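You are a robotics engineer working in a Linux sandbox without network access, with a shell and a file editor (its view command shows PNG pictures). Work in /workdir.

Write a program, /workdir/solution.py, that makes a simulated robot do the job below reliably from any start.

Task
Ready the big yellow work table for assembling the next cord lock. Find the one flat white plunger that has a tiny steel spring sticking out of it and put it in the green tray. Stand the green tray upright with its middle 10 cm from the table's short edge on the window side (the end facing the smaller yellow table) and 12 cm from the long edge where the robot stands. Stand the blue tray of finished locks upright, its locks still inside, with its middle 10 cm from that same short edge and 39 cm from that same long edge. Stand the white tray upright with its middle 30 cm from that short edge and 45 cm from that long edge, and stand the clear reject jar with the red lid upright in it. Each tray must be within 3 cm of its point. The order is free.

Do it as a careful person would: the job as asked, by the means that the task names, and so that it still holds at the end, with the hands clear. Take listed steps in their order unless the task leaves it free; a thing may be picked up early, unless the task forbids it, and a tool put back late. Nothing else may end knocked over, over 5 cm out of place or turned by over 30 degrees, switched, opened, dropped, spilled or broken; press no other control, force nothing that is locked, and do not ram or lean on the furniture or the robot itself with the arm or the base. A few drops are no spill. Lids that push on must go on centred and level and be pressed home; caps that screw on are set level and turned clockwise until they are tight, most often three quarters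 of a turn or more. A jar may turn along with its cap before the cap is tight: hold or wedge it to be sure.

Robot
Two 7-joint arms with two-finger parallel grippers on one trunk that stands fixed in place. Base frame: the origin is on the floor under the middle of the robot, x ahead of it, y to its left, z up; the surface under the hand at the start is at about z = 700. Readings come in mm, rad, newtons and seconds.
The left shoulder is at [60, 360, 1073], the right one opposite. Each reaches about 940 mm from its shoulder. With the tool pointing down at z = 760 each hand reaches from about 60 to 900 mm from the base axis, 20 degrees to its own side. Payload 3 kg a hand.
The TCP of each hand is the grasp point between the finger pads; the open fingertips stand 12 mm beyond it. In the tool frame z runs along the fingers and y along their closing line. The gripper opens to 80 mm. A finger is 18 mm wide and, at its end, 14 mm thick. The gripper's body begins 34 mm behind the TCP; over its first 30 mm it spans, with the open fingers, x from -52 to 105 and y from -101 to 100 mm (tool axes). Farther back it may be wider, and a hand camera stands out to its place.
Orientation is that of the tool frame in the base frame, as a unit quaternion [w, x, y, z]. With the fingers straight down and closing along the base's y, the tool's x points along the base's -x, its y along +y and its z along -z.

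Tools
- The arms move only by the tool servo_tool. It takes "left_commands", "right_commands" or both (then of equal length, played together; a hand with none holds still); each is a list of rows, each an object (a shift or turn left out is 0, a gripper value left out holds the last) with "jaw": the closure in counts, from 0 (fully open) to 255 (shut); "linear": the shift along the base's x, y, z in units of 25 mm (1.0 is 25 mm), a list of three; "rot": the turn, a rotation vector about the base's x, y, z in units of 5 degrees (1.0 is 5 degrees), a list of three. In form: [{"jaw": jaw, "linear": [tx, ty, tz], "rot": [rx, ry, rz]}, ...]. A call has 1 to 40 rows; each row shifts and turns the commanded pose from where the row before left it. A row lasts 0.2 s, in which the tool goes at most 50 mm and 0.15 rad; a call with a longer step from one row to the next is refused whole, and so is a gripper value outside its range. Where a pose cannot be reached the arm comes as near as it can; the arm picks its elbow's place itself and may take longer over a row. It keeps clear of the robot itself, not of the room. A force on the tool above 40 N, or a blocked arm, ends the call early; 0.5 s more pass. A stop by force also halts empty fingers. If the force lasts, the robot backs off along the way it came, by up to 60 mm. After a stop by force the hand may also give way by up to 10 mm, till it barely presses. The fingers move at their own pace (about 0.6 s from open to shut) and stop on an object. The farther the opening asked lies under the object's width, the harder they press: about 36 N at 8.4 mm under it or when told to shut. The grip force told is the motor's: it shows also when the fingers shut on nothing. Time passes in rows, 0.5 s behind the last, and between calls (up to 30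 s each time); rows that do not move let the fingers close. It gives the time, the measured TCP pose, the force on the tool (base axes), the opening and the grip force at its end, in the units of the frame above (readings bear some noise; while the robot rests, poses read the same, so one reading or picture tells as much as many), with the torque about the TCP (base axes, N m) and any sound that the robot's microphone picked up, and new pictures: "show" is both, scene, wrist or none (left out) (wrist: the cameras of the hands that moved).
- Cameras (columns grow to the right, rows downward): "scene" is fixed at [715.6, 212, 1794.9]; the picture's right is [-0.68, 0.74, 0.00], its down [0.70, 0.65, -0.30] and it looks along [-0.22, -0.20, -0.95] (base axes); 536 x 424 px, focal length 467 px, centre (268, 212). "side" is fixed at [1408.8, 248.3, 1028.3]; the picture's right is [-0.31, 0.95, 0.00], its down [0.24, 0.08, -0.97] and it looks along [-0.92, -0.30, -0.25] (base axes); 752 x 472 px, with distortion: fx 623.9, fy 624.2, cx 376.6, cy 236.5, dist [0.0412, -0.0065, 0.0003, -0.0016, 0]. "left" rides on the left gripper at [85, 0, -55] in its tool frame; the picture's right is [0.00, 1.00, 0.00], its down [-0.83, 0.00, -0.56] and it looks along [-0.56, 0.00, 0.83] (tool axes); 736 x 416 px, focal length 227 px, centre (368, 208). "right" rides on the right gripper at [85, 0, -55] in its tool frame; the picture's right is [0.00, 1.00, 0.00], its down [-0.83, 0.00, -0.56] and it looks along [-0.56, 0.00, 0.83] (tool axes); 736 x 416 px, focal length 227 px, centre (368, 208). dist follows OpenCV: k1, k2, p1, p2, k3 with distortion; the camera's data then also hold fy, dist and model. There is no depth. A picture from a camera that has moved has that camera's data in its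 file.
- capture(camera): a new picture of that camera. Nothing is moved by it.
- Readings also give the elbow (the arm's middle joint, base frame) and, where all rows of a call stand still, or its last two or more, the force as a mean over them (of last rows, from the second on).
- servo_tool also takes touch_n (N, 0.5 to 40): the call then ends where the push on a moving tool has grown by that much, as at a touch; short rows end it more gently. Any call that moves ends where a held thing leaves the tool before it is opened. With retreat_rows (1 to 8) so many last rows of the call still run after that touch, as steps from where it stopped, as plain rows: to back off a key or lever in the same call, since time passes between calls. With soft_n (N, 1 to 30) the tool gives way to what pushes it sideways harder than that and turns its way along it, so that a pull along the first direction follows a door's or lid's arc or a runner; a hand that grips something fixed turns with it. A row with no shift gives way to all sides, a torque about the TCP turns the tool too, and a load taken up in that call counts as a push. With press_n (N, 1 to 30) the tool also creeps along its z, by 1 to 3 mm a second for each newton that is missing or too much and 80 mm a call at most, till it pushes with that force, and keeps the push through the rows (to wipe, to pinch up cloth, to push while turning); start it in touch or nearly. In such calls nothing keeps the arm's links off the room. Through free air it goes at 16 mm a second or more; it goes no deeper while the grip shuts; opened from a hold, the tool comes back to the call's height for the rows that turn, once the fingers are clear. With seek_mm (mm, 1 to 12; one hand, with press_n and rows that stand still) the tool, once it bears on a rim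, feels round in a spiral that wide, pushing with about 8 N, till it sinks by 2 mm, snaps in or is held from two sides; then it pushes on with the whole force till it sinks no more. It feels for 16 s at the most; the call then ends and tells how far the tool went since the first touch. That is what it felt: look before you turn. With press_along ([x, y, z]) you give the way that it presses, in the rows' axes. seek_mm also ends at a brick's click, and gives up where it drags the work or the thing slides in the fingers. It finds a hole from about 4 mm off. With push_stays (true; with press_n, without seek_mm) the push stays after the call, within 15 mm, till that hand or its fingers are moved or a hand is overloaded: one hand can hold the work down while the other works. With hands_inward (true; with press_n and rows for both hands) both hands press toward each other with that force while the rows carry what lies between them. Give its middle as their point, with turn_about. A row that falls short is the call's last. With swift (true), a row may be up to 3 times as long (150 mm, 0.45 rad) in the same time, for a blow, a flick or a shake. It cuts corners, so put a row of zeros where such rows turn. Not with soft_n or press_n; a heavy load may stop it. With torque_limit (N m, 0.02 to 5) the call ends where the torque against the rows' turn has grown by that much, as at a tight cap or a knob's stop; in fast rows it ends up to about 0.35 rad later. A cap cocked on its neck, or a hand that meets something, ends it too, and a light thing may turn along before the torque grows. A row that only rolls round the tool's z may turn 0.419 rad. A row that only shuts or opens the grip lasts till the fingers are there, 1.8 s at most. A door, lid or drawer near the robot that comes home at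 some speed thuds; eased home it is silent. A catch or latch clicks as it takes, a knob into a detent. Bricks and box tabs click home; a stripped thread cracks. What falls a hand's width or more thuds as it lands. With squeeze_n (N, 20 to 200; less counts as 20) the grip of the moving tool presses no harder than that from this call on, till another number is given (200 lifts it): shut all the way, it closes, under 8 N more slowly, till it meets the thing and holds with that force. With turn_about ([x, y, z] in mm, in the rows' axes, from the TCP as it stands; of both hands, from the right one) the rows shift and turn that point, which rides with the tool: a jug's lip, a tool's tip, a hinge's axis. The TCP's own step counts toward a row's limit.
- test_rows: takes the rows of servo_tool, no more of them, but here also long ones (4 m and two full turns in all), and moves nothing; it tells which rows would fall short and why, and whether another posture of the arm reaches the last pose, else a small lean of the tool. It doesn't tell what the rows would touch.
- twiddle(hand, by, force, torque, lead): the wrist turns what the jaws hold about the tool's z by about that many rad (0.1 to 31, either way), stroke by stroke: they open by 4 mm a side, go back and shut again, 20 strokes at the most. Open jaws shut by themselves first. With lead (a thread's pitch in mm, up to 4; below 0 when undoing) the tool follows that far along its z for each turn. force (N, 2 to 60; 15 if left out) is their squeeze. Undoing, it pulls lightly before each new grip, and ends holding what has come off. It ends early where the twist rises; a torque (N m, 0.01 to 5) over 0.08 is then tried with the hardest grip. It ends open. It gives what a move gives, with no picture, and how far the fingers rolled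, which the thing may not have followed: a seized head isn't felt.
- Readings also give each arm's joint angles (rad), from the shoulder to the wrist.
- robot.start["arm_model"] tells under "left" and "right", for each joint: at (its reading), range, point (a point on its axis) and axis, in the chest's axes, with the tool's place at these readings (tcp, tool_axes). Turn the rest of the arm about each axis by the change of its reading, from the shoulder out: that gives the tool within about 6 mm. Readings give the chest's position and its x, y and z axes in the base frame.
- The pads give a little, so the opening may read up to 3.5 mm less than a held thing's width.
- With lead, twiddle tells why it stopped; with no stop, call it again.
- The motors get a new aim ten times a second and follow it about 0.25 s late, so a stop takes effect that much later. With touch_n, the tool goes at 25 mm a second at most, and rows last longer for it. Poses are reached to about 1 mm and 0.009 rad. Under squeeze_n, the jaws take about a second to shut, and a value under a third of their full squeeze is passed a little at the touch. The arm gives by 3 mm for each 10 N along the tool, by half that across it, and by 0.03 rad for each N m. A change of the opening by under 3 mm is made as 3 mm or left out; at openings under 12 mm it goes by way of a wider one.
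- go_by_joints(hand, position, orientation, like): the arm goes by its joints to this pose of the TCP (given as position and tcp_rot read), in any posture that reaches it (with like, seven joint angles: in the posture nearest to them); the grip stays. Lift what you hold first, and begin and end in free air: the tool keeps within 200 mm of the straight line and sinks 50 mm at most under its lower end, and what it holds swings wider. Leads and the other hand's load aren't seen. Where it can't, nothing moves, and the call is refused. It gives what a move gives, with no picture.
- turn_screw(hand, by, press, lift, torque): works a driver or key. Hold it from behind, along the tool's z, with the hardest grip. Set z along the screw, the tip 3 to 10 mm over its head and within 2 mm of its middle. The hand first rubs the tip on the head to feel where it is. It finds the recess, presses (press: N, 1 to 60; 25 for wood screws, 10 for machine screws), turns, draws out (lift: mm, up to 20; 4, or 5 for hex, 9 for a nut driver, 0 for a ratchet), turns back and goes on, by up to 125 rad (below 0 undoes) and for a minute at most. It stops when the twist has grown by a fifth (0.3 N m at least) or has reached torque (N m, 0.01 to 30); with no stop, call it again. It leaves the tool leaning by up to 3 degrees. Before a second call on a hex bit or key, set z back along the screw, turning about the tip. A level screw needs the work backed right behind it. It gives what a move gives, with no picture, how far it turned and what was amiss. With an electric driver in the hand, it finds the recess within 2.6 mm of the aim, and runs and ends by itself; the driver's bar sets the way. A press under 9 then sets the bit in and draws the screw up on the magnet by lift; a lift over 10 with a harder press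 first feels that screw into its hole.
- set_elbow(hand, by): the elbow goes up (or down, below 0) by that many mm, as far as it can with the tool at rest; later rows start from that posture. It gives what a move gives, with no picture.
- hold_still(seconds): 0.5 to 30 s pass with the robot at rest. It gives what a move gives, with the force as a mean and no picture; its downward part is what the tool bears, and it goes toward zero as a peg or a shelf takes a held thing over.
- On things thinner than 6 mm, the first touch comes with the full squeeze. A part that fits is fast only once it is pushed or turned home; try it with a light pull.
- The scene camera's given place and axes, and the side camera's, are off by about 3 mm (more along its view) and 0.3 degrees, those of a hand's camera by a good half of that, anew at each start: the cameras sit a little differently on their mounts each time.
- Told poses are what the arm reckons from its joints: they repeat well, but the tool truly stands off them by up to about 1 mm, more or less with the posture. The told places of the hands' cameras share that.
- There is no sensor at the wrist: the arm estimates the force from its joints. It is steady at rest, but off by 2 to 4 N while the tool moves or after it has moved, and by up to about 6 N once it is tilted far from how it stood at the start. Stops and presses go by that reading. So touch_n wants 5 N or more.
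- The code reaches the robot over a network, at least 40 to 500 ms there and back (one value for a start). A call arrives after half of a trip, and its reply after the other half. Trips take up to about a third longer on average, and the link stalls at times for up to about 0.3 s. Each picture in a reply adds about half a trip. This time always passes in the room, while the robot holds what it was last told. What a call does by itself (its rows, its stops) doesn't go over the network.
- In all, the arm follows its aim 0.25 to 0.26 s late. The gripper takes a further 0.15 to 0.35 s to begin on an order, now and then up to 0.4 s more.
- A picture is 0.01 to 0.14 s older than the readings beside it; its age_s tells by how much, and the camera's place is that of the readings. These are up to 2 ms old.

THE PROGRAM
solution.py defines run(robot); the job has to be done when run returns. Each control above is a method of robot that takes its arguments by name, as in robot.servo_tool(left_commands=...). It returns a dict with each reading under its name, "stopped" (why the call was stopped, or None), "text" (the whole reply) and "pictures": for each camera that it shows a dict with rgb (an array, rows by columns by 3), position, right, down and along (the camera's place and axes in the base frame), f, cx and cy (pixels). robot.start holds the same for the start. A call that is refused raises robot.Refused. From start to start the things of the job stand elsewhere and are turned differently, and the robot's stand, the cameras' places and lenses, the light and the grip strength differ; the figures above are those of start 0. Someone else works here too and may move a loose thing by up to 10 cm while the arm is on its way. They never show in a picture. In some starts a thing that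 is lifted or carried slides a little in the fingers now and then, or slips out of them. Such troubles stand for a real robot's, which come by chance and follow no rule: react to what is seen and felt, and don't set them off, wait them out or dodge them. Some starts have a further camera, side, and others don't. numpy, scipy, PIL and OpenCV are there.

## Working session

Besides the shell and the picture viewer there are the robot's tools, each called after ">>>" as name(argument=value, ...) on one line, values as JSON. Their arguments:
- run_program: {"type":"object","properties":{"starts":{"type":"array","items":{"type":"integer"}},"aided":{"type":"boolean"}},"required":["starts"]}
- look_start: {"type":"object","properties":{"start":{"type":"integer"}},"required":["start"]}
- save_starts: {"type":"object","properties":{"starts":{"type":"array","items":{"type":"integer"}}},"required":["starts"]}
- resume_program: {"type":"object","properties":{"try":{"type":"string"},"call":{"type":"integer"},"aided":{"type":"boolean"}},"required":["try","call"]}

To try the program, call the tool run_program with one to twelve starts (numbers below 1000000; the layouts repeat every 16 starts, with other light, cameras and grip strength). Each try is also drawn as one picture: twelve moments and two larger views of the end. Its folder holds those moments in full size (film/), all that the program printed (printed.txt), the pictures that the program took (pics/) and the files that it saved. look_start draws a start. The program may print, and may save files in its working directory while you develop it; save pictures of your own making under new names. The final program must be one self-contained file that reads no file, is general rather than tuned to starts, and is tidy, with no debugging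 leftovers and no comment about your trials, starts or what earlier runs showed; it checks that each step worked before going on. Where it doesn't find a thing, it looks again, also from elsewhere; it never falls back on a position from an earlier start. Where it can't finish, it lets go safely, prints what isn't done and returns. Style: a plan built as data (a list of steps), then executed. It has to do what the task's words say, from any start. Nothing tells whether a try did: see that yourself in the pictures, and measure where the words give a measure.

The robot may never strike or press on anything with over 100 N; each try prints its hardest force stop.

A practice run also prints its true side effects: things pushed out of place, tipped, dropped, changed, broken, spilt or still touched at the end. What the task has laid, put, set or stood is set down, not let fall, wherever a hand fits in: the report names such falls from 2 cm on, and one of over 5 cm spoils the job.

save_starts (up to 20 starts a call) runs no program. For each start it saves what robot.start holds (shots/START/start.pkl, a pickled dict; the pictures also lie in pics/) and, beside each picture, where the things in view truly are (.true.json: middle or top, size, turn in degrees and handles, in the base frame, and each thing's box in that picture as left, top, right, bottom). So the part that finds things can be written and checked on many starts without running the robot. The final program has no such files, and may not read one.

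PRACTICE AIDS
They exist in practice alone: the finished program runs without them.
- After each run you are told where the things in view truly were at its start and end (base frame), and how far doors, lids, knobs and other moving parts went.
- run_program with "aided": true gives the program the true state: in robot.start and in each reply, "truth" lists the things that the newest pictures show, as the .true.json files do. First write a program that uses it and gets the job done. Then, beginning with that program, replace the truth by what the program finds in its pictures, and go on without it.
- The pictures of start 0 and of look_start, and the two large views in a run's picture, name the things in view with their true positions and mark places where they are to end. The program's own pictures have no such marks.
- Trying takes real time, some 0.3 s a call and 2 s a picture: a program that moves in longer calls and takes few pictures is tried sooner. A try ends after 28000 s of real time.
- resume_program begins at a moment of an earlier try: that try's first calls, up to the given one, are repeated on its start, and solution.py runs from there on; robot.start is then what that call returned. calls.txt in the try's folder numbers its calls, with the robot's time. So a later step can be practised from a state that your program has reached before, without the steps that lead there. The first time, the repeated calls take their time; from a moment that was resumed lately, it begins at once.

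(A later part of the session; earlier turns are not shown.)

```bash
cd /workdir; cat dev/s3_plunger.py dev/s4_plan.py
```

```text
def plunger_face(points):
    """How white a plunger's top is at points of its own frame: x along it, the spring toward -y."""
    x, y = np.abs(points[..., 0]), points[..., 1]
    body = box_distance(points - [0, 1], 18.2, 12.2, 2.5)
    holes = 2.0 - np.hypot(x - 5, y + 1)
    slot = np.minimum(1.5 - x, -y)
    face = np.clip(0.5 - np.maximum(body, holes), 0, 1)
    return face * (1 - 0.5 * np.clip(0.5 + slot, 0, 1))


def spring_plungers(view, table):
    """The plungers in a close view, best first; the score tells how plainly a spring sticks out."""
    z = TABLE_Z + 3.5
    height = view.position[2] - z
    # Blue beyond the table's own share of it marks white plastic and steel, in light or shade.
    pale = view.rgb[..., 2] - view.rgb[..., 0] * view.table_rgb[2] / view.table_rgb[0]
    grid = Grid.about(view.position[:2] + view.axes[2, :2] * 0.7 * height, 1.3 * height, 0.7)
    flat = view.sample(pale, at_height(grid.xy, z))
    usable = view.sees(at_height(grid.xy, z)) & (table.inset(grid.xy) > -10)
    usable = cv2.erode(usable.astype(np.uint8), disc(11 / grid.cell)) > 0

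    patch = Grid.about((0, 0), 11, grid.cell).xy
    window = np.linalg.norm(patch, axis=-1) < 11
    mean = correlate(flat, window / window.sum())
    spread = np.sqrt(np.maximum(correlate(flat ** 2, window / window.sum()) - mean ** 2, 15 ** 2))
    match, yaws = np.zeros(grid.shape), np.zeros(grid.shape)
    for yaw in range(0, 360, 10):
        face = plunger_face(turned(patch, -yaw))
        face = window * (face - face[window].mean()) / face[window].std() / window.sum()
        score = correlate(flat, face) / spread
        yaws[score > match] = yaw
        match = np.maximum(match, score)
    peaks = usable & (match > 0.6) & (match == ndimage.maximum_filter(match, 11))

    patch = Grid.about((0, 0), 11, 0.5).xy
    window = box_distance(patch - [0, 1], 22, 16, 4) < 0
    face = plunger_face(patch)[window]
    stub = Grid((-5, -11.5), (5, -8), 0.5).xy

    def paleness(points, pose):
        return view.sample(pale, at_height(pose[:2] + turned(points, pose[2]), z))

    def misfit(pose):
        return -np.corrcoef(paleness(patch, pose)[window], face)[0, 1]

    found = []
    for xy, yaw in zip(grid.xy[peaks], yaws[peaks]):
        start = np.append(xy, yaw)
        simplex = np.vstack([start, start + np.diag([0.7, 0.7, 5.0])])
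        fit = minimize(misfit, start, method="Nelder-Mead", options={"initial_simplex": simplex, "maxfev": 60})
        white = np.median(paleness(patch, fit.x)[window][face > 0.9])
        across = paleness(stub, fit.x) / max(white, 1.0)
        flanks = max(across[:5].mean(), across[-5:].mean(), 0.04) - 0.04
        ridge = min(np.percentile(across[8:13].max(0), 25), 0.5) - 2.5 * flanks
        if -fit.fun > 0.75:
            found.append(Place(fit.x[:2], fit.x[2], float(ridge)))
    return sorted(found, key=lambda place: -place.score)


# ---------------------------------------------------------------------------- the arms' reach
# A hand's pose is [x, y, z, yaw, lean x, lean y]. The camera faces along the yaw and the fingers
# close across it; the lean is the way and the angle by which they point off straight down.

YAW_MIDDLE = {"left": -45.0, "right": 45.0}   # middle of the last joint's range, from the arm's bearing
PARKED = {"left": np.array([330.0, 380, 1100, -15, 0, 0]), "right": np.array([330.0, -380, 1100, 15, 0, 0])}
OVER_TABLE = {"left": np.array([560.0, 230, 1100, 0, 0, 0]), "right": np.array([560.0, -230, 1100, 0, 0, 0])}
FREE_Z = TABLE_Z + 160.0                      # above this a hand clears all that it passes


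def tool_axes(poses):
    flat = np.reshape(poses, (-1, 6))
    lean = Rotation.from_rotvec(np.radians(flat[:, [5, 4, 3]]) * [1, -1, 0])
    yaw = Rotation.from_rotvec(np.radians(flat[:, 3:4]) * UP)
    return ((lean * yaw).as_matrix() * [-1, 1, -1]).reshape(np.shape(poses)[:-1] + (3, 3))


def arm_bearing(hand, xy):
    return np.degrees(np.arctan2(xy[..., 1] - SHOULDER[hand][1], xy[..., 0] - SHOULDER[hand][0]))


def wrist_yaw(hand, xy, yaw):
    """The same heading, counted so that it lies in the last joint's range."""
    middle = arm_bearing(hand, xy) + YAW_MIDDLE[hand]
    return middle + wrap(yaw - middle)


def wrist_span(hand, poses):
    """Distance from shoulder to wrist, and the angle of the wrist joint with the elbow up."""
    upper_arm, forearm = 326.6, 392.8
    along = tool_axes(poses)[..., 2]
    to_flange = poses[..., :3] - 207 * along - SHOULDER[hand]
    axial = np.sum(to_flange * along, -1)
    radial = np.linalg.norm(to_flange - axial[..., None] * along, axis=-1) - 88
    span = np.hypot(axial, radial)
    corner = np.arccos(np.clip((forearm ** 2 + span ** 2 - upper_arm ** 2) / (2 * forearm * span), -1, 1))
    return span, 77.9 - np.degrees(np.arctan2(axial, radial) + corner)


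def reach_margin(hand, poses):
    """How far poses stay from the arm's limits, about in mm; below zero they are out of reach."""
    span, wrist = wrist_span(hand, poses)
    twist = np.abs(poses[..., 3] - arm_bearing(hand, poses) - YAW_MIDDLE[hand])
    return np.min([714 - span, span - 218, 3 * (wrist + 30), 2 * (154 - twist)], axis=0)


def along_tool(pose, distance):
    return pose + np.append(distance * tool_axes(pose)[:, 2], np.zeros(3))


def raised(pose, height):
    return pose + [0, 0, height, 0, 0, 0]


def swing(hand, start, end):
    """Poses from one pose to another by way of free air, in an arc round the shoulder."""
    if np.linalg.norm(end[:2] - start[:2]) < 20 and np.abs(end[3:] - start[3:]).max() < 15:
        return end[None]
    corners = np.array([start, raised(start, max(FREE_Z - start[2], 0)), raised(end, max(FREE_Z - end[2], 0)), end])
    corners[:, :2] = np.column_stack([np.linalg.norm(corners[:, :2] - SHOULDER[hand][:2], axis=1),
                                      arm_bearing(hand, corners)])
    poses = np.vstack([np.linspace(corners[k], corners[k + 1], n + 1)[1:] for k, n in enumerate((2, 6, 2))])
    outward = unit(poses[:, 1]).T
    poses[:, :2] = SHOULDER[hand][:2] + poses[:, :1] * outward
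    for _ in range(30):
        span = wrist_span(hand, poses[:-1])[0]
        poses[:-1, :2] += 5.0 * ((span < 226) * 1.0 - (span > 716))[:, None] * outward[:-1]
    return poses


def looking_poses(hands, xy, height):
    """(hand, pose) pairs that show a point of the table from a camera this high, steepest first."""
    for ahead in np.arange(0.22, 1.5, 0.08) * height:
        lean = np.clip(np.degrees(np.arctan2(ahead, height)) - 22, 0, 30)
        for hand in hands:
            yaw = arm_bearing(hand, xy)
            pose = np.array([*(xy - ahead * unit(yaw)), TABLE_Z + height, yaw, *(lean * unit(yaw))])
            pose[:3] -= tool_axes(pose) @ CAMERA_IN_TOOL
            if reach_margin(hand, pose) > 5:
                yield hand, pose


# ---------------------------------------------------------------------------- grasps and routes

MAP = Grid((-200, -1100), (1400, 1100), 5.0)
HEIGHT_OF = {"small parts": 25.0, "red": 45.0, "purple": 105.0}   # of what is not part of the job
HAND_BODY = np.vstack([at_height(Grid((-40, -105), (40, 105), 10).xy.reshape(-1, 2), -34.0),
                       at_height(Grid((-60, -30), (110, 30), 10).xy.reshape(-1, 2), -42.0)])

# How far back the hand stops for a last look, and how far a thing's middle keeps from the table's edge.
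HOVER = {"plunger": 55.0, "jar": 85.0, "green tray": 75.0, "blue tray": 75.0, "white tray": 75.0}
EDGE_ROOM = {"plunger": 35.0, "jar": 55.0, "green tray": 80.0, "blue tray": 85.0, "white tray": 75.0}
CLEARANCE = {"plunger": 8.0, "jar": 17.0}   # over what a thing is carried across; the jar may slide a little

# A hold says how the hand stands to the thing's middle, with offset and lean in the hand's heading.
Hold = namedtuple("Hold", "hand offset z lean opening")
Grasp = namedtuple("Grasp", "hold yaw cost")
# A route has the hand's poses, at which of them the thing could be set down, and the space it sweeps.
Route = namedtuple("Route", "grasp poses rests swept arrives cost")
# A goal is reached within `slack` of `xy`, best with the hand's yaw at `yaw` plus whole `period`s.
Goal = namedtuple("Goal", "xy slack yaw period into")


def clutter_heights(views, table):
    """Heights over the table of whatever the views show besides bare table top."""
    wood, count = share(views, "table", at_height(MAP.xy, TABLE_Z + 6))
    on_table = table.inset(MAP.xy) > 8
    covered = ((wood < 0.5) & (count > 0) & on_table).astype(np.uint8)
    heights = HEIGHT_OF["small parts"] * cv2.morphologyEx(covered, cv2.MORPH_OPEN, np.ones((2, 2), np.uint8))
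    for colour, level in (("red", 42.0), ("purple", 72.0)):
        labels, number = ndimage.label((share(views, colour, at_height(MAP.xy, TABLE_Z + level))[0] > 0.5) & on_table)
        for label in range(1, number + 1):
            cells = np.argwhere(labels == label)[:, ::-1].astype(np.int32)
            if len(cells) > 40:
                solid = cv2.fillConvexPoly(np.zeros(MAP.shape, np.uint8), cv2.convexHull(cells), 1)
                heights = np.maximum(heights, HEIGHT_OF[colour] * cv2.dilate(solid, disc(level / 35)))
    return heights


def footprint(name, place, points):
    """Signed distance of plane points from a thing's outline."""
    size = SHAPES[name][:3] if name in SHAPES else (18, 26, 6)
    return box_distance(turned(points - place.xy, -place.yaw), *size) - JAR_BULGE * (name == "jar")


def hand_poses(hold, xy, yaw, lift=0.0):
    """The hand's poses with the held thing's middle at xy."""
    xy = np.asarray(xy, float)
    rest = np.broadcast_to([hold.z + lift, yaw, *turned(hold.lean, yaw)], xy.shape[:-1] + (4,))
    return np.concatenate([xy + turned(hold.offset, yaw), rest], -1)


def hand_points(hold):
    """The hand's underside about the thing's middle, in the hand's heading, as heights over the table."""
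    tips = [(x, side * (hold.opening / 2 + y), z) for x in (-9, 0, 9) for side in (-1, 1)
            for y, z in ((0, 12), (7, 12), (14, 12), (24, -12))]
    pose = hand_poses(hold, (0, 0), 0)
    return pose[:3] - TABLE_Z * UP + np.vstack([HAND_BODY, tips]) @ tool_axes(pose).T


def lift_needed(heights, points, xy, yaw):
    """How far a body of points must rise at each xy to clear the heights; below zero it is clear."""
    i, j = MAP.index(xy)
    di, dj = np.rint(turned(points[:, :2], yaw) / MAP.cell).astype(int).T
    under = heights.take((i * MAP.shape[1] + j)[..., None] + di * MAP.shape[1] + dj, mode="clip")
    return np.where(under > 0, under - points[:, 2].astype(np.float32), -50).max(-1)


def tray_grasps(name, place):
    """One finger inside a wall and one outside, leaning as the wall does or, for a far tray, more."""
    shape, depth = SHAPES[name], 6.0
    for hand in HANDS:
        for wall in range(4):
            to_wall = shape[wall % 2] / 2 - TRAY_LIP - 1.5 - depth * np.tan(np.radians(TRAY_DRAFT))
            for side in (-1, 1):
                for pitch, shift, tilt in ((0, 0, 0), (15, -20, 0), (-22, 20, 0), (0, 0, 14)):
                    hold = Hold(hand, (shift, -side * to_wall), TABLE_Z + shape.height - depth,
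                                (pitch, side * (TRAY_DRAFT + tilt)), 28.0 + tilt / 2)
                    yaw = wrist_yaw(hand, place.xy, place.yaw + 90 * wall + 90 * side)
                    yield Grasp(hold, yaw, 30.0 * abs(pitch) + 250.0 * tilt + 60.0 * (wall % 2 == 0))


def jar_grasps(place, raised_by):
    """Across the body below the lid, as low as the hand's palm allows."""
    lid = SHAPES["jar"]
    for hand in HANDS:
        for pitch in (0, 10, -10):
            cos, sin = unit(abs(pitch))
            z = TABLE_Z + raised_by + lid.height - (30 - lid.corner * sin) / cos
            for yaw in range(0, 360, 15):
                yield Grasp(Hold(hand, (0, 0), z, (pitch, 0), 80.0), wrist_yaw(hand, place.xy, yaw), 30.0 * abs(pitch))


def plunger_grasps(place, view, table):
    """End to end, with the fingers where the view shows the least in their way."""
    patch = Grid.about((0, 0), 32, 0.5).xy
    points = at_height(place.xy + turned(patch, place.yaw), TABLE_Z + 3.5)
    others = (view.sample(view.colour["table"], points) < 0.5) & view.sees(points)
    others &= (table.inset(points[..., :2]) > 8) & (np.abs(patch[..., 0]) > 11.5)

    def crowding(option):
        opening, shift = option
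        under = (np.abs(patch[..., 0]) < opening / 2 + 16) & (np.abs(patch[..., 1] - 1 - shift) < 11)
        return 0.25 * np.sum(others & under) + 3 * abs(shift) + 4 * (30 - opening)

    opening, shift = min(((o, s) for o in (30, 27, 24) for s in (0, -2, 2, -4, 4)), key=crowding)
    for hand in HANDS:
        for side in (-1, 1):
            for pitch in (0, 10, -10, 20, -20, -30):
                cos, sin = unit(pitch)
                pinch = 12 * sin - np.sign(pitch) * (9 * cos - cos / max(abs(sin), 1 / 9))
                hold = Hold(hand, (side * (1 + shift) - pinch, 0), TABLE_Z + 12 * cos + 9 * abs(sin) + 1,
                            (pitch, 0), opening)
                yield Grasp(hold, wrist_yaw(hand, place.xy, place.yaw + 90 * side), 50.0 * abs(pitch))


class Router:
    """Finds low ways over the table for one held thing, in steps of place and of the hand's yaw.

    It is given three maps of heights: of what stays, of what could be set aside, and of the tray
    that receives the thing.
    """

    STEP, TURN = 15.0, 15.0
    LOWEST = 12.0     # a thing is carried this high over bare table
    DETOUR = 2500.0   # what stopping short of the goal is worth, in mm of free way
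    TOKEN = 17.0      # setting a thing aside is worth as much as lifting over this height

    def __init__(self, name, place, goal, table, maps, resting_cost):
        self.name, self.place, self.goal, self.table = name, place, goal, table
        self.clearance = CLEARANCE.get(name, 10.0)
        self.fixed, loose, receiver = (cv2.dilate(heights.astype(np.float32), disc(2)) for heights in maps)
        self.solid = np.max([self.fixed, receiver, loose], axis=0)
        self.yielding = np.max([self.fixed, receiver, np.minimum(loose, self.TOKEN + 10 - self.clearance)], axis=0)
        low = np.array([150.0, -800.0])
        self.grid = Grid(low + (goal.xy - low) % self.STEP, (1050, 800), self.STEP)
        self.yaws = wrap(goal.yaw, self.TURN) + np.arange(-300, 301, self.TURN)
        self.resting_cost = resting_cost(self.grid.xy)
        self.fields = {}

    def routes(self, grasps):
        """Routes for those grasps that fit, cheapest first; dear grasps are worked out only when needed."""
        found = []
        for grasp in sorted(filter(self._fits, grasps), key=lambda grasp: grasp.cost):
            while found and found[0].cost < 2 * grasp.cost:
                yield found.pop(0)
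            route = self._route(grasp)
            if route:
                found = sorted(found + [route], key=lambda route: route.cost)
        yield from found

    def _fits(self, grasp):
        """Whether the arm reaches the grasp and the hand has room; only the plunger is taken from among small parts."""
        pose = hand_poses(grasp.hold, self.place.xy, grasp.yaw)
        points = hand_points(grasp.hold)
        heights = self.solid * (self.solid > HEIGHT_OF["small parts"]) if self.name == "plunger" else self.solid
        return (reach_margin(grasp.hold.hand, np.array([pose, along_tool(pose, -HOVER[self.name])])).min() > 0
                and points[:, 2].min() > 0 and lift_needed(heights, points, self.place.xy, grasp.yaw) < -1)

    def _load(self, grasp):
        """The underside of hand and thing together."""
        patch = Grid.about((0, 0), 90, 10.0).xy.reshape(-1, 2)
        own = Place(np.zeros(2), self.place.yaw - grasp.yaw, 0)
        return np.vstack([at_height(patch[footprint(self.name, own, patch) < 6], 0.0), hand_points(grasp.hold)])

    def _field(self, grasp):
        """For every node, the cost of the best way on to a resting place and the next node on it."""
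        hold, load, grid, goal = grasp.hold, self._load(grasp), self.grid, self.goal
        shape = self.yaws.shape + grid.shape
        toll, finish = np.full(shape, np.inf), np.full(shape, np.inf)
        inset = self.table.inset(grid.xy)
        off_goal = np.linalg.norm(grid.xy - goal.xy, axis=-1)
        overhang = np.maximum(EDGE_ROOM[self.name] - inset, 0)
        for k, yaw in enumerate(self.yaws):
            margin = np.minimum(*(reach_margin(hold.hand, hand_poses(hold, grid.xy, yaw, lift)) for lift in (0, 50)))
            open_ = (margin > 0) & (inset > 0)
            if not open_.any():
                continue
            lift = np.full(grid.shape, -50.0)
            lift[open_] = lift_needed(self.yielding, load, grid.xy[open_], yaw)
            above = np.maximum(lift + self.clearance - self.LOWEST, 0)
            strain = np.maximum(25 - margin, 0)
            cost = 1 + (above / 10) ** 2 + ndimage.gaussian_filter(above, 1.4) / 5 + strain / 10 + overhang / 6
            toll[k][open_] = cost[open_]

            askew = 6 * abs(wrap(yaw - goal.yaw, goal.period)) + 10 * strain
            roomy = open_ & ndimage.binary_erosion(lift < -2) & (overhang == 0)
            roomy[roomy] = lift_needed(self.solid, load, grid.xy[roomy], yaw) < -2
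            finish[k][roomy] = (self.DETOUR + self.resting_cost + askew)[roomy]
            there = open_ & (off_goal <= goal.slack)
            there[there] = lift_needed(self.fixed, load, grid.xy[there], yaw) < -2
            finish[k][there] = (1 + 40 * off_goal + askew)[there]

        nodes = np.arange(toll.size).reshape(shape)
        ends = np.isfinite(finish)
        links = [(nodes[ends], np.full(ends.sum(), toll.size), finish[ends])]
        for move in ((1, 0, 0), (0, 1, 0), (0, 0, 1), (0, 1, 1), (0, 1, -1)):
            here = tuple(slice(max(-m, 0), n - max(m, 0)) for m, n in zip(move, shape))
            there = tuple(slice(max(m, 0), n - max(-m, 0)) for m, n in zip(move, shape))
            cost = (toll[here] + toll[there]) / 2 * self.STEP * np.linalg.norm(move)
            links.append(tuple(part[np.isfinite(cost)] for part in (nodes[here], nodes[there], cost)))
        first, second, cost = map(np.concatenate, zip(*links))
        graph = coo_matrix((cost, (first, second)), shape=(toll.size + 1,) * 2).tocsr()
        remaining, onward = dijkstra(graph, directed=False, indices=toll.size, return_predecessors=True)
        return remaining[:-1].reshape(shape), onward

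    def _route(self, grasp):
        hold = grasp.hold
        if hold not in self.fields:
            self.fields[hold] = self._field(grasp)
        remaining, onward = self.fields[hold]
        start = np.array([(grasp.yaw - self.yaws[0]) / self.TURN, *((self.place.xy - self.grid.low) / self.STEP)])
        around = np.clip(np.floor(start).astype(int) + np.argwhere(np.ones((2, 2, 2))), 0, np.array(remaining.shape) - 1)
        node = min(np.ravel_multi_index(around.T, remaining.shape), key=remaining.take)
        cost = remaining.take(node)
        if not np.isfinite(cost):
            return None
        path = [start]
        while node != remaining.size:
            path.append(np.unravel_index(node, remaining.shape))
            node = onward[node]
        path = np.array(path, float)
        for _ in range(3):
            path[1:-1] = (path[:-2] + 2 * path[1:-1] + path[2:]) / 4
        yaws, places = self.yaws[0] + path[:, 0] * self.TURN, self.grid.low + path[:, 1:] * self.STEP

        load = self._load(grasp)
        needed = np.array([lift_needed(self.solid, load, xy, yaw) for xy, yaw in zip(places, yaws)])
        rests = (needed < -1) & (self.table.inset(places) > EDGE_ROOM[self.name] - 15)
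        swept = np.vstack([at_height(xy + turned(load[:, :2], yaw), load[:, 2] + self.LOWEST)
                           for xy, yaw in zip(places, yaws)])
        lifts = ndimage.maximum_filter1d(np.maximum(needed + self.clearance, self.LOWEST), 3)
        steps = np.arange(len(lifts))
        lifts = np.max(lifts - 12.0 * np.abs(steps[:, None] - steps), axis=1)
        poses = np.array([hand_poses(hold, *state) for state in zip(places, yaws, lifts)])
        strain = max(25 - reach_margin(hold.hand, hand_poses(hold, self.place.xy, grasp.yaw)), 0)
        twist = abs(grasp.yaw - arm_bearing(hold.hand, self.place.xy))
        arrives = np.linalg.norm(places[-1] - self.goal.xy) <= self.goal.slack + 1e-6
        return Route(grasp, poses, rests, swept, arrives, cost + grasp.cost + 10 * strain + 0.5 * twist)
```

```bash
cd /workdir; sed -n 1,270p dev/s5_job.py
```

```text
# ---------------------------------------------------------------------------- moving

class Arms:
    """Moves the hands through poses and keeps the newest readings."""

    def __init__(self, robot):
        self.robot = robot
        self.reading = dict(robot.start)

    def pose(self, hand):
        position, axes = tool_pose(self.reading, hand)
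        angle = np.degrees(np.arccos(np.clip(-axes[2, 2], -1, 1)))
        pose = np.array([*position, 0.0, *(angle * unit(bearing(axes[:, 2])))])
        heading = (tool_axes(pose).T @ axes)[:, 0]
        pose[3] = wrist_yaw(hand, position, -bearing(heading))
        return pose

    def width(self, hand):
        return self.reading[hand + "_width"]

    def picture(self, camera):
        self.reading.update(self.robot.capture(camera=camera))
        return View(camera, self.reading["pictures"][camera], self.reading)

    def _rows(self, hand, poses, paces, turn_pace):
        chain = [self.pose(hand)]
        for pose, pace in zip(poses, np.broadcast_to(paces, len(poses))):
            change = pose - chain[-1]
            turn = abs(change[3]) + np.linalg.norm(change[4:])
            count = int(np.ceil(max(np.linalg.norm(change[:3]) / pace, turn / turn_pace, 1)))
            chain.extend(np.linspace(chain[-1], pose, count + 1)[1:])
        chain = np.array(chain)
        attitude = Rotation.from_matrix(tool_axes(chain))
        turns = np.degrees((attitude[1:] * attitude[:-1].inv()).as_rotvec())
        return [{"linear": (shift / 25).tolist(), "rot": (turn / 5).tolist()}
                for shift, turn in zip(np.diff(chain[:, :3], axis=0), turns)]

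    def _send(self, hand, rows, **options):
        try:
            self.reading.update(self.robot.servo_tool(**{hand + "_commands": rows}, **options))
        except self.robot.Refused as refusal:
            raise Trouble(f"a move was refused: {refusal}") from refusal
        debug("  send", hand, len(rows), options, "->", np.round(self.pose(hand), 1).tolist(), self.width(hand), self.reading[hand + "_contact_force"], self.reading["stopped"], odd(self.reading))
        if "left the tool" in (self.reading["stopped"] or ""):
            raise Slip("it slipped out of the fingers")
        return self.reading["stopped"]

    def can_follow(self, hand, poses):
        self.make_room(hand)
        rows = self._rows(hand, poses, 2000.0, 170.0)
        reply = self.robot.test_rows(**{hand + "_commands": rows})
        debug("test", reply["text"][:200])
        return hand + " hand would fall short" not in reply

    def follow(self, hand, poses, pace=45.0, turn_pace=8.0, opening=None):
        """Go through the poses in mm and degrees a row; trouble if the hand does not arrive."""
        rows = self._rows(hand, poses, pace, turn_pace)
        if opening is not None:
            rows[-1]["jaw"] = jaw_counts(opening)
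        for first in range(0, len(rows), 40):
            if self._send(hand, rows[first:first + 40]):
                raise Trouble(f"the {hand} hand was {self.reading['stopped']}")
        if np.linalg.norm(self.pose(hand)[:3] - poses[-1][:3]) > 8:
            debug("short", np.round(poses[-1], 1).tolist(), self.reading["text"])
            raise Trouble(f"the {hand} hand fell short of its aim")

    def travel(self, hand, pose, opening=None):
        """Bring an empty hand to a pose by way of free air, with the other one out of its way."""
        self.make_room(hand)
        self.follow(hand, swing(hand, self.pose(hand), pose), opening=opening)

    def make_room(self, hand):
        self.park(HANDS[1 - HANDS.index(hand)])

    def park(self, hand):
        if np.abs(self.pose(hand) - PARKED[hand]).max() > 10:
            self.follow(hand, swing(hand, self.pose(hand), PARKED[hand]), opening=80.0)

    def jaws(self, hand, opening):
        self._send(hand, [{"jaw": jaw_counts(opening)}])
        return self.width(hand)

    def feel(self, hand, pose, early):
        """Go gently toward a pose till the hand touches something; tells how far it stayed away.

        A touch more than `early` before the pose has to be felt twice.
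        """
        for pace, force in ((3.0, 6.0), (1.5, 7.0)):
            here = self.pose(hand)
            near = pose + (here - pose) * min(9 / max(np.linalg.norm((here - pose)[:3]), 1), 1)
            rows = self._rows(hand, [near, pose], [pace, 1.3], 2.0)
            any(self._send(hand, rows[first:first + 40], touch_n=force) for first in range(0, len(rows), 40))
            short = float(np.linalg.norm(self.pose(hand)[:3] - pose[:3]))
            if short <= early:
                break
        return short


def jaw_counts(opening):
    return int(round(255 * (1 - opening / 80)))


# ---------------------------------------------------------------------------- doing the job

HELD_WIDTH = {"plunger": (9.0, 21.0), "jar": (58.0, 68.0),
              "green tray": (0.9, 12.0), "blue tray": (0.9, 12.0), "white tray": (0.9, 12.0)}
EMPTY_WIDTH = 0.9      # shut fingers that read less than this hold nothing
CLOSE_ENOUGH = 18.0    # for a tray to count as standing at its point
SPRING_SCORE = 0.17    # from here on a plunger counts as having a spring


class Job:
    """What is known of the table, and the steps that change it."""

    def __init__(self, robot):
        self.arms = Arms(robot)
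        self.table = None
        self.scene_error = None
        self.places = {}
        self.clutter = None
        self.fresh = False
        self.plunger_hint = None
        self.plunger_view = None
        self.plunger_in_tray = False
        self.locks_area = None
        self.failed_grasps = []

    # ------------------------------------------------------------------ looking

    def survey(self):
        """With the hands parked, find the table, the trays, the jar and all else that stands about."""
        if self.fresh:
            return
        for hand in sorted(HANDS, key=lambda hand: self.arms.pose(hand)[2]):
            self.arms.park(hand)
        views = [self.arms.picture(camera) for camera in ("scene",) + HANDS]
        if self.scene_error is None:
            self.scene_error = scene_error(views[0], views[1:], self._recognise(views))
            self.table = None
        views[0].position[:2] -= self.scene_error
        for other_side in ("left", "right", None):
            found = self._recognise(views)
            if len(found) == len(SHAPES) or other_side is None:
                break
            self.arms.travel(other_side, OVER_TABLE[other_side])
            views.append(self.arms.picture(other_side))
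        if self.table is None:
            raise Trouble("the table's edges are not to be seen")
        for name in SHAPES:
            known = self.places.pop(name, None)
            if name in found:
                same = known and np.linalg.norm(known.xy - found[name].xy) < 12
                self.places[name] = known._replace(yaw=found[name].yaw) if same else found[name]
                for view in views:
                    view.hide(body_points(name, found[name], 9.0))
        self.clutter = clutter_heights(views, self.table)
        self.fresh = True
        debug("survey", {k: (np.round(p.xy).tolist(), round(p.yaw)) for k, p in self.places.items()})

    def _recognise(self, views):
        if self.table is None:
            try:
                self.table = Table(views)
            except Trouble:
                return {}
        grid = Grid((150, -800), (1150, 800), 3.0)
        places = {name: find(name, views, grid, self.table.inset(grid.xy) > 0) for name in SHAPES}
        return {name: place for name, place in places.items() if place}

    def place_of(self, name):
        if name not in self.places:
            raise Trouble(f"the {name} is not to be seen")
        return self.places[name]

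    def look_at(self, xy, height):
        """A hand camera's view of a point of the table, or None if no hand gets there."""
        hands = sorted(HANDS, key=lambda hand: np.linalg.norm(self.arms.pose(hand)[:2] - xy))
        for hand, pose in itertools.islice(looking_poses(hands, xy, height), 4):
            if self.arms.can_follow(hand, swing(hand, self.arms.pose(hand), pose)):
                self.arms.travel(hand, pose, 80.0)
                return self.arms.picture(hand)
        return None

    def refind(self, name, view):
        """Measure a tray's or the jar's place anew in a close view; tells how far off it was."""
        known = self.place_of(name)
        grid = Grid.about(known.xy, 230, 2.0)
        place = view and find(name, [view], grid, np.linalg.norm(grid.xy - known.xy, axis=-1) < 130, self.standing_height(name))
        if not place:
            raise Trouble(f"the {name} is not where it was seen")
        if name == "jar":
            place = place._replace(yaw=known.yaw)
        place = place._replace(yaw=known.yaw + wrap(place.yaw - known.yaw, 180))
        self.places[name] = place
        debug("refind", name, np.round(place.xy, 1), round(place.yaw, 1), round(place.score, 2))
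        return np.linalg.norm(place.xy - known.xy) + abs(place.yaw - known.yaw)

    def inspect(self, name):
        """Look into a tray from above, and note what it holds."""
        view = self.look_at(self.place_of(name).xy, 250.0)
        if view and name == "white tray" and "jar" in self.places:
            if self.jar_in_tray(40.0):
                self.refind("jar", view)
            view.hide(body_points("jar", self.places["jar"], 3.0))
        self.refind(name, view)
        area = white_area(view, name, self.places[name])
        debug("area", name, area)
        if name == "green tray":
            self.plunger_in_tray = area > 60
        elif name == "blue tray":
            self.locks_area = (self.locks_area[0] if self.locks_area else area, area)

    def spring_plunger_in(self, view):
        found = spring_plungers(view, self.table)
        debug("plungers", [(np.round(p.xy, 1).tolist(), round(p.yaw), round(p.score, 2)) for p in found[:2]])
        return found[0] if found and found[0].score > SPRING_SCORE else None

    def search_plunger(self):
        """Look closely at all small things on the table, the likeliest first, till one has a spring."""
        hint = self.goal_point("green tray") if self.plunger_hint is None else self.plunger_hint
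        small = self.clutter == HEIGHT_OF["small parts"]
        spots = MAP.xy[small & ~ndimage.binary_erosion(small, iterations=4)]
        if self.plunger_hint is not None:
            spots = np.vstack([hint, spots])
        bare = MAP.xy[::6, ::6].reshape(-1, 2)
        bare = bare[(self.table.inset(bare) > 0) & (np.linalg.norm(bare - hint, axis=1) < 350)]
        for height, unseen in ((180.0, spots), (150.0, bare)):
            for _ in range(8):
                if not len(unseen):
                    break
                spot = unseen[np.argmin(np.linalg.norm(unseen - hint, axis=1))]
                view = self.look_at(spot, height)
                place = view and self.spring_plunger_in(view)
                if place:
                    self.places["plunger"], self.plunger_view, self.plunger_hint = place, view, place.xy
                    return
                seen = np.linalg.norm(unseen - spot, axis=1) < 25
                if view:
                    around = at_height(unseen[:, None] + 18 * unit(np.arange(0, 360, 90)).T, TABLE_Z)
                    steep = np.linalg.norm(unseen - view.position[:2], axis=1) < 0.8 * height
                    seen |= view.sees(around).all(1) & steep
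                unseen = unseen[~seen]
        raise Trouble("no plunger with a spring is to be seen")

    # ------------------------------------------------------------------ reckoning

    def goal_point(self, name):
        return next(self.table.point(*aim) for action, thing, aim in PLAN if (action, thing) == ("stand at", name))

    def jar_in_tray(self, room=-18.0):
        """Whether the jar's middle lies inside the white tray's outline, grown by `room`."""
        return ("jar" in self.places and "white tray" in self.places
                and footprint("white tray", self.places["white tray"], self.places["jar"].xy) < room)

    def standing_height(self, name):
        return TRAY_FLOOR if name == "jar" and self.jar_in_tray() else 0.0

    def heights(self, names):
        """A map of the heights of the named things."""
        heights = np.zeros(MAP.shape)
        for name in names:
            top = SHAPES[name].height if name in SHAPES else HEIGHT_OF["small parts"]
            heights = np.maximum(heights, top * (footprint(name, self.places[name], MAP.xy) < 2))
        return heights

    def grasps(self, name):
        """The ways to take a thing; those that have failed at this place come last."""
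        place = self.place_of(name)
        if name == "plunger":
            grasps = plunger_grasps(place, self.plunger_view, self.table)
```

```bash
cd /workdir; sed -n 271,520p dev/s5_job.py; cat dev/dbg.py dev/build.sh dev/t13.py
```

```text
        else:
            grasps = jar_grasps(place, self.standing_height(name)) if name == "jar" else tray_grasps(name, place)
        failed = [grasp for thing, xy, grasp in self.failed_grasps if thing == name and np.linalg.norm(xy - place.xy) < 25]
        for grasp in grasps:
            alike = sum(other.hold.hand == grasp.hold.hand and abs(other.yaw - grasp.yaw) < 25 for other in failed)
            yield grasp._replace(cost=grasp.cost + 1200.0 * alike)

    def choose_route(self, name, goal, resting_cost, loose=()):
        """The cheapest route that the arm itself confirms, from the approach to the setting down; or None."""
        place = self.place_of(name)
        clutter = self.clutter.copy()
        if name == "plunger":
            clutter[(footprint(name, place, MAP.xy) < 8) & (clutter <= HEIGHT_OF["small parts"])] = 0
        fixed = np.maximum(clutter, self.heights(set(self.places) - {name, goal.into, *loose}))
        maps = fixed, self.heights(loose), self.heights([goal.into] if goal.into else [])
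        router = Router(name, place, goal, self.table, maps, resting_cost)
        for route in itertools.islice(router.routes(self.grasps(name)), 8):
            hold = route.grasp.hold
            grip = hand_poses(hold, place.xy, route.grasp.yaw)
            way = [*swing(hold.hand, self.arms.pose(hold.hand), along_tool(grip, -HOVER[name])), grip,
                   *route.poses[::len(route.poses) // 20 + 1], route.poses[-1],
                   raised(route.poses[-1], hold.z - route.poses[-1][2])]
            debug("route", name, hold, round(route.grasp.yaw), "cost", round(route.cost), "lift",
                  round(route.poses[:, 2].max() - hold.z), "to", np.round(route.poses[-1]), route.arrives)
            if self.arms.can_follow(hold.hand, way):
                return route
        return None

    def in_the_way(self, name, swept):
        """Whether a tray or the jar stands in a swept space."""
        low = swept[swept[:, 2] < SHAPES[name].height + 5, :2]
        return bool(np.any(footprint(name, self.places[name], low) < 3))

    # ------------------------------------------------------------------ handling

    def holds(self, hand, name):
        low, high = HELD_WIDTH[name]
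        return low < self.arms.width(hand) < high

    def approach(self, name, grasp):
        """Hover before the grasp and look once more; gives the hand's pose for it."""
        hold, known = grasp.hold, self.places[name]
        self.arms.travel(hold.hand, along_tool(hand_poses(hold, known.xy, grasp.yaw), -HOVER[name]), hold.opening)
        view = self.arms.picture(hold.hand)
        if name == "plunger":
            found = spring_plungers(view, self.table)
            same = [place for place in found if np.linalg.norm(place.xy - known.xy) < 8 and place.score > 0.08]
            debug("hover plunger", [(np.round(p.xy, 1).tolist(), round(p.yaw), round(p.score, 2)) for p in found[:2]])
            if not same or abs(wrap(same[0].yaw - known.yaw)) > 10:
                raise Trouble("the plunger is not where it was seen")
            self.places[name] = same[0]._replace(yaw=known.yaw + wrap(same[0].yaw - known.yaw))
        elif self.refind(name, view) > 20:
            raise Trouble(f"the {name} has been moved")
        place = self.places[name]
        return hand_poses(hold, place.xy, grasp.yaw + place.yaw - known.yaw)

    def grip(self, name, hand, pose):
        """Bring the open fingers round the thing, by touch, and shut them."""
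        self.arms.follow(hand, [along_tool(pose, -HOVER[name])], 15.0)
        self.arms.follow(hand, [along_tool(pose, -50.0 if name == "jar" else -30.0)], 15.0)
        if name == "plunger":
            self.arms.follow(hand, [raised(pose, 14.0)], 8.0)
            short = self.arms.feel(hand, raised(pose, -4.5), 5.8)
            debug("touch", short)
            if short > 5.8:
                raise Trouble("a finger came down on something beside the plunger")
            self.arms.follow(hand, [raised(self.arms.pose(hand), 1.0)])
        elif self.arms.feel(hand, pose, 3.0) > 3.0:
            raise Trouble(f"a finger came down on the {name} or on something beside it")
        self.arms.jaws(hand, 0.0)
        debug("shut", self.arms.width(hand))
        if not self.holds(hand, name):
            raise Trouble(f"the fingers shut to {self.arms.width(hand):.1f} mm, so they do not hold the {name}")

    def set_down(self, hand, pose):
        """Lower the held thing till it stands; tells whether that was as low as expected."""
        self.arms.follow(hand, [raised(pose, self.arms.pose(hand)[2] - pose[2])], 10.0)
        short = self.arms.feel(hand, raised(pose, -4.0), 8.0)
        debug("set down", short, self.arms.width(hand))
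        return short < 20.0

    def put_back(self, name, hand, poses, rests, floor):
        """Take the held thing back along its way to the last free spot, never lower than it is, and set it down."""
        here = self.arms.pose(hand)
        reached = np.argmin(np.linalg.norm(poses[:, [0, 1, 3]] - here[[0, 1, 3]], axis=1))
        back = poses[max([0, *np.flatnonzero(rests[:reached + 1])]):reached + 1][::-1].copy()
        sag = 0.0 if self.holds(hand, name) or len(back) == 1 else 22.0
        back[:, 2] = np.maximum.accumulate(np.maximum(back[:, 2], here[2])) + sag
        self.arms.follow(hand, back, 12.0, 6.0)
        self.set_down(hand, raised(back[-1], floor - back[-1][2]))

    def let_go(self, hold):
        """Open the fingers, unless they are empty, and draw them back along their own line."""
        if self.arms.width(hold.hand) > EMPTY_WIDTH:
            self.arms.jaws(hold.hand, hold.opening)
        self.arms.follow(hold.hand, [along_tool(self.arms.pose(hold.hand), -45.0)], 12.0)

    def aim_into(self, name, hand, goal, pose):
        """Check from above that the receiving tray is still there, and centre the pose on it."""
        view = self.arms.picture(hand)
        if name == "jar":
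            tcp = self.arms.pose(hand)
            view.hide(body_points(name, Place(tcp[:2], 0, 0), 4.0) + (tcp[2] - pose[2] + TRAY_FLOOR) * UP)
        known = self.places[goal.into]
        if self.refind(goal.into, view) > 20:
            raise Trouble(f"the {goal.into} has been moved")
        return pose + np.append(self.places[goal.into].xy - known.xy, np.zeros(4))

    def carry(self, name, goal, route):
        """Pick a thing up, take it low along the route and set it down; in trouble, put it back."""
        hold, hand = route.grasp.hold, route.grasp.hold.hand
        self.fresh = False
        start = self.approach(name, route.grasp)
        correction = start - raised(route.poses[0], hold.z - route.poses[0][2])
        poses = route.poses + np.outer(np.clip(1 - np.arange(len(route.poses)) / 4, 0, 1), correction)
        floor = hold.z - self.standing_height(name)
        end = raised(route.poses[-1], floor - route.poses[-1][2])
        last_rest = max([0, *np.flatnonzero(route.rests)])
        try:
            self.grip(name, hand, start)
            try:
                for leg, pace in zip(np.split(poses, [1, last_rest + 1]), (8.0, 18.0, 18.0)):
                    if len(leg):
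                        self.arms.follow(hand, leg, pace, 6.0)
                    if not self.holds(hand, name):
                        raise Slip("it slid in the fingers")
                if goal.into and route.arrives:
                    end = self.aim_into(name, hand, goal, raised(end, TRAY_FLOOR))
                if not self.set_down(hand, end):
                    raise Trouble(f"the {name} came down on something")
            except Trouble:
                if self.arms.width(hand) > EMPTY_WIDTH:
                    self.put_back(name, hand, poses, route.rests, floor)
                raise
        except Trouble as trouble:
            if not isinstance(trouble, Slip):
                self.failed_grasps.append((name, self.places[name].xy, route.grasp))
            raise
        finally:
            here = self.arms.pose(hand)
            self.places[name] = Place(here[:2] - turned(hold.offset, here[3]),
                                      self.places[name].yaw + here[3] - start[3], 0.0)
            if name == "plunger":
                self.plunger_hint = self.places.pop(name).xy
            self.let_go(hold)

    def move(self, name, goal):
        """Carry a thing to its goal or as near as one hand gets; first clear away what is in the way.

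        Tells whether the thing has been set down at the goal.
        """
        place = self.place_of(name)
        others = [other for other in SHAPES if other != name and other in self.places]
        loose = [thing for action, thing, aim in PLAN
                 if thing in others and thing != goal.into and not self.is_done(action, thing, aim)]

        def remaining(xy):
            return np.where(np.linalg.norm(xy - place.xy, axis=-1) > 40, 4 * np.linalg.norm(xy - goal.xy, axis=-1), np.inf)

        route = self.choose_route(name, goal, remaining, loose)
        around = at_height(Grid.about(place.xy, 110.0, 10.0).xy.reshape(-1, 2), 0.0)
        swept = route.swept if route else around
        for other in loose if route else others:
            if self.in_the_way(other, swept) and self.set_aside(other, swept):
                return False
        if route and any(self.in_the_way(other, swept) for other in loose):
            route = self.choose_route(name, goal, remaining)
        if not route:
            raise Trouble(f"no hand can take the {name} on from where it is")
        self.carry(name, goal, route)
        return route.arrives

    def set_aside(self, name, swept):
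        """Carry a thing to a free spot nearby, off a swept space and the trays' points; False if there is none."""
        shape, near = SHAPES[name], self.places[name].xy
        points = cKDTree([self.goal_point(thing) for action, thing, _ in PLAN if action == "stand at" and thing != name])
        space = cKDTree(swept[swept[:, 2] < shape.height + 15, :2])
        radius = np.hypot(shape.length, shape.width) / 2

        def cost(xy):
            free = (space.query(xy)[0] > radius + 20) & (points.query(xy)[0] > radius + 125)
            return np.where(free, 4 * np.linalg.norm(xy - near, axis=-1), np.inf)

        nowhere = Goal(near, -1.0, self.table.yaw, 90.0, None)
        route = self.choose_route(name, nowhere, cost)
        if route:
            self.carry(name, nowhere, route)
        return route is not None

    # ------------------------------------------------------------------ the steps

    def is_done(self, action, thing, aim):
        if action == "put in":
            return self.plunger_in_tray
        if action == "stand in":
            return self.jar_in_tray(-35.0)
        return thing in self.places and np.linalg.norm(self.places[thing].xy - self.table.point(*aim)) < CLOSE_ENOUGH

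    def put_in(self, thing, tray):
        if self.plunger_hint is not None and footprint(tray, self.place_of(tray), self.plunger_hint) < 40:
            self.inspect(tray)
        if not self.plunger_in_tray:
            self.search_plunger()
            if self.move(thing, Goal(self.place_of(tray).xy, 22.0, 0.0, 1.0, tray)):
                self.inspect(tray)

    def stand_at(self, tray, aim):
        if tray == "blue tray" and self.locks_area is None:
            self.inspect(tray)
        if self.move(tray, Goal(self.table.point(*aim), 15.1, self.table.yaw, 90.0, None)):
            self.inspect(tray)

    def stand_in(self, thing, tray):
        if self.move(thing, Goal(self.place_of(tray).xy, 0.1, 0.0, 1.0, tray)):
            self.inspect(tray)

    def work_through(self, plan):
        """Do the first step that is not done, till a fresh survey shows that all are or patience ends."""
        actions = {"put in": self.put_in, "stand at": self.stand_at, "stand in": self.stand_in}
        patience = {step: 18 for step in plan}
        while True:
            self.survey()
            step = next((step for step in plan if patience[step] > 0 and not self.is_done(*step)), None)
            if step is None:
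                return
            action, thing, aim = step
            try:
                actions[action](thing, aim)
                patience[step] -= 2
            except Trouble as trouble:
                print(f"{thing}: {trouble}")
                patience[step] -= 1 if isinstance(trouble, Slip) else 3
                self.fresh = False


def run(robot):
    job = Job(robot)
    try:
        job.work_through(PLAN)
    except Trouble as trouble:
        print(f"Stopped: {trouble}")
    undone = [f"{thing} {action} {aim}" for action, thing, aim in PLAN if not job.is_done(action, thing, aim)]
    if job.locks_area and job.locks_area[1] < 0.75 * job.locks_area[0]:
        undone.append("fewer locks show in the blue tray than before")
    print("Not done: " + "; ".join(undone) if undone else "The table is ready.")


_LOG = open("log.txt", "w")


def debug(*a):
    _LOG.write(" ".join(str(x) for x in a) + "\n")
    _LOG.flush()


_print = print


def print(*a):
    _print(*a)
    debug("PRINT", *a)


def odd(reading):
    known = ("time", "left_", "right_", "chest", "left joints", "right joints", "stopped in")
    return " / ".join(l for l in reading["text"].split("\n") if l and not l.startswith(known))[:300]
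cd /workdir/dev
cat s1_head.py s2_view.py s3_plunger.py s4_plan.py s5_job.py > lib.py
cat lib.py dbg.py > ../solution.py
printf '\n\ndef debug(*a):\n    print("   ",*a)\ndef odd(r): return ""\n' >> lib.py
# offline run of the whole step logic: python3 t13.py [seed=N] [starts]
from t1 import *
import lib,sys
from multiprocessing import Pool
exec(open('t6.py').read().split("PL=")[0].split("import lib,sys")[1])
lib.debug=lambda *a: None
seed=int(next((a[5:] for a in sys.argv if a.startswith('seed=')),0))
COL={'plunger':(255,0,255),'green tray':(0,255,0),'blue tray':(255,128,0),'white tray':(255,255,255),'jar':(0,255,255)}
class Sim(Job):
    def survey(s):
        if s.clutter is None:
            Job.survey(s); s.out=[]; s.pl=V([d for d in s.arms.a['D'] if d['tag']=='p200'][0]); s.p=s.spring_plunger_in(s.pl)
            if seed:
                rng=np.random.default_rng(seed*1000+s.n); name=list(SHAPES)[rng.integers(4)]
                for _ in range(99):
                    q=s.places[name]._replace(xy=s.places[name].xy+rng.uniform(60,100)*unit(rng.uniform(0,360)))
                    H=np.maximum(s.clutter,s.heights(set(SHAPES)-{name}))
                    if not H[footprint(name,q,MAP.xy)<5].any() and s.table.inset(q.xy)>80: s.places[name]=q; s.out.append(f'({name[0]}>{q.xy.round()})'); break
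            H=np.maximum(s.clutter,s.heights(SHAPES)); im=cv2.applyColorMap(np.clip(H*2.4,0,255).astype(np.uint8),cv2.COLORMAP_HOT); im[s.table.inset(MAP.xy)<0]=(60,40,40)
            s.im=cv2.resize(im,None,fx=2,fy=2,interpolation=cv2.INTER_NEAREST)
    def search_plunger(s): s.places['plunger']=s.p; s.plunger_view=s.pl
    def inspect(s,name): s.locks_area=(1,1)
    def carry(s,name,goal,r):
        h=r.grasp.hold; P=np.array([p[:2]-turned(h.offset,p[3]) for p in r.poses]); old=s.places[name]
        cv2.polylines(s.im,[np.rint((P-MAP.low)/2.5)[:,::-1].astype(np.int32)],False,COL[name],1)
        s.places[name]=Place(P[-1],old.yaw+r.poses[-1][3]-r.grasp.yaw,0); L=r.poses[:,2].max()-h.z
        if name in SHAPES: cv2.polylines(s.im,[np.rint((P[-1]+turned(outline(SHAPES[name])[0],s.places[name].yaw)-MAP.low)/2.5)[:,::-1].astype(np.int32)],True,COL[name],1)
        s.out.append(f'{name[0]}:{h.hand[0]}'+(f' p{h.lean[0]}' if h.lean[0] else '')+(' TILT' if abs(h.lean[1])>11 else '')+(f' L{L:.0f}' if L>12.5 and not(goal.into and r.arrives and L<48) else '')+('' if r.arrives else '*'))
        if name=='plunger':
            s.clutter[np.linalg.norm(MAP.xy-old.xy,axis=-1)<18]=0; s.p=s.places.pop(name); s.plunger_in_tray=r.arrives
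def one(n):
    class R: start={}
    j=Sim(R); j.n=n; j.arms=FakeArms(A[n]); t0=time.time()
    lib.print=lambda m: j.out.append('['+m[:24]+']')
    j.work_through(PLAN)
    print(n%16,', '.join(j.out),'' if all(j.is_done(*s) for s in PLAN) else 'UNDONE',f'{time.time()-t0:.0f}s',flush=True)
    return j.im[150:530,200:660]
if __name__=='__main__':
    cv2.setNumThreads(1)
    ns=[96+int(a) for a in sys.argv[1:] if a.isdigit()] or [n for n in A if n!=104]
    ims=Pool(2).map(one,ns,1); c=4 if len(ims)>6 else min(3,len(ims))
    while len(ims)%c: ims.append(ims[0]*0)
    im=np.vstack([np.hstack(ims[i:i+c]) for i in range(0,len(ims),c)]); f=min(1,1400/im.shape[1])
    cv2.imwrite('v.png',cv2.resize(im,None,fx=f,fy=f,interpolation=cv2.INTER_AREA))
```

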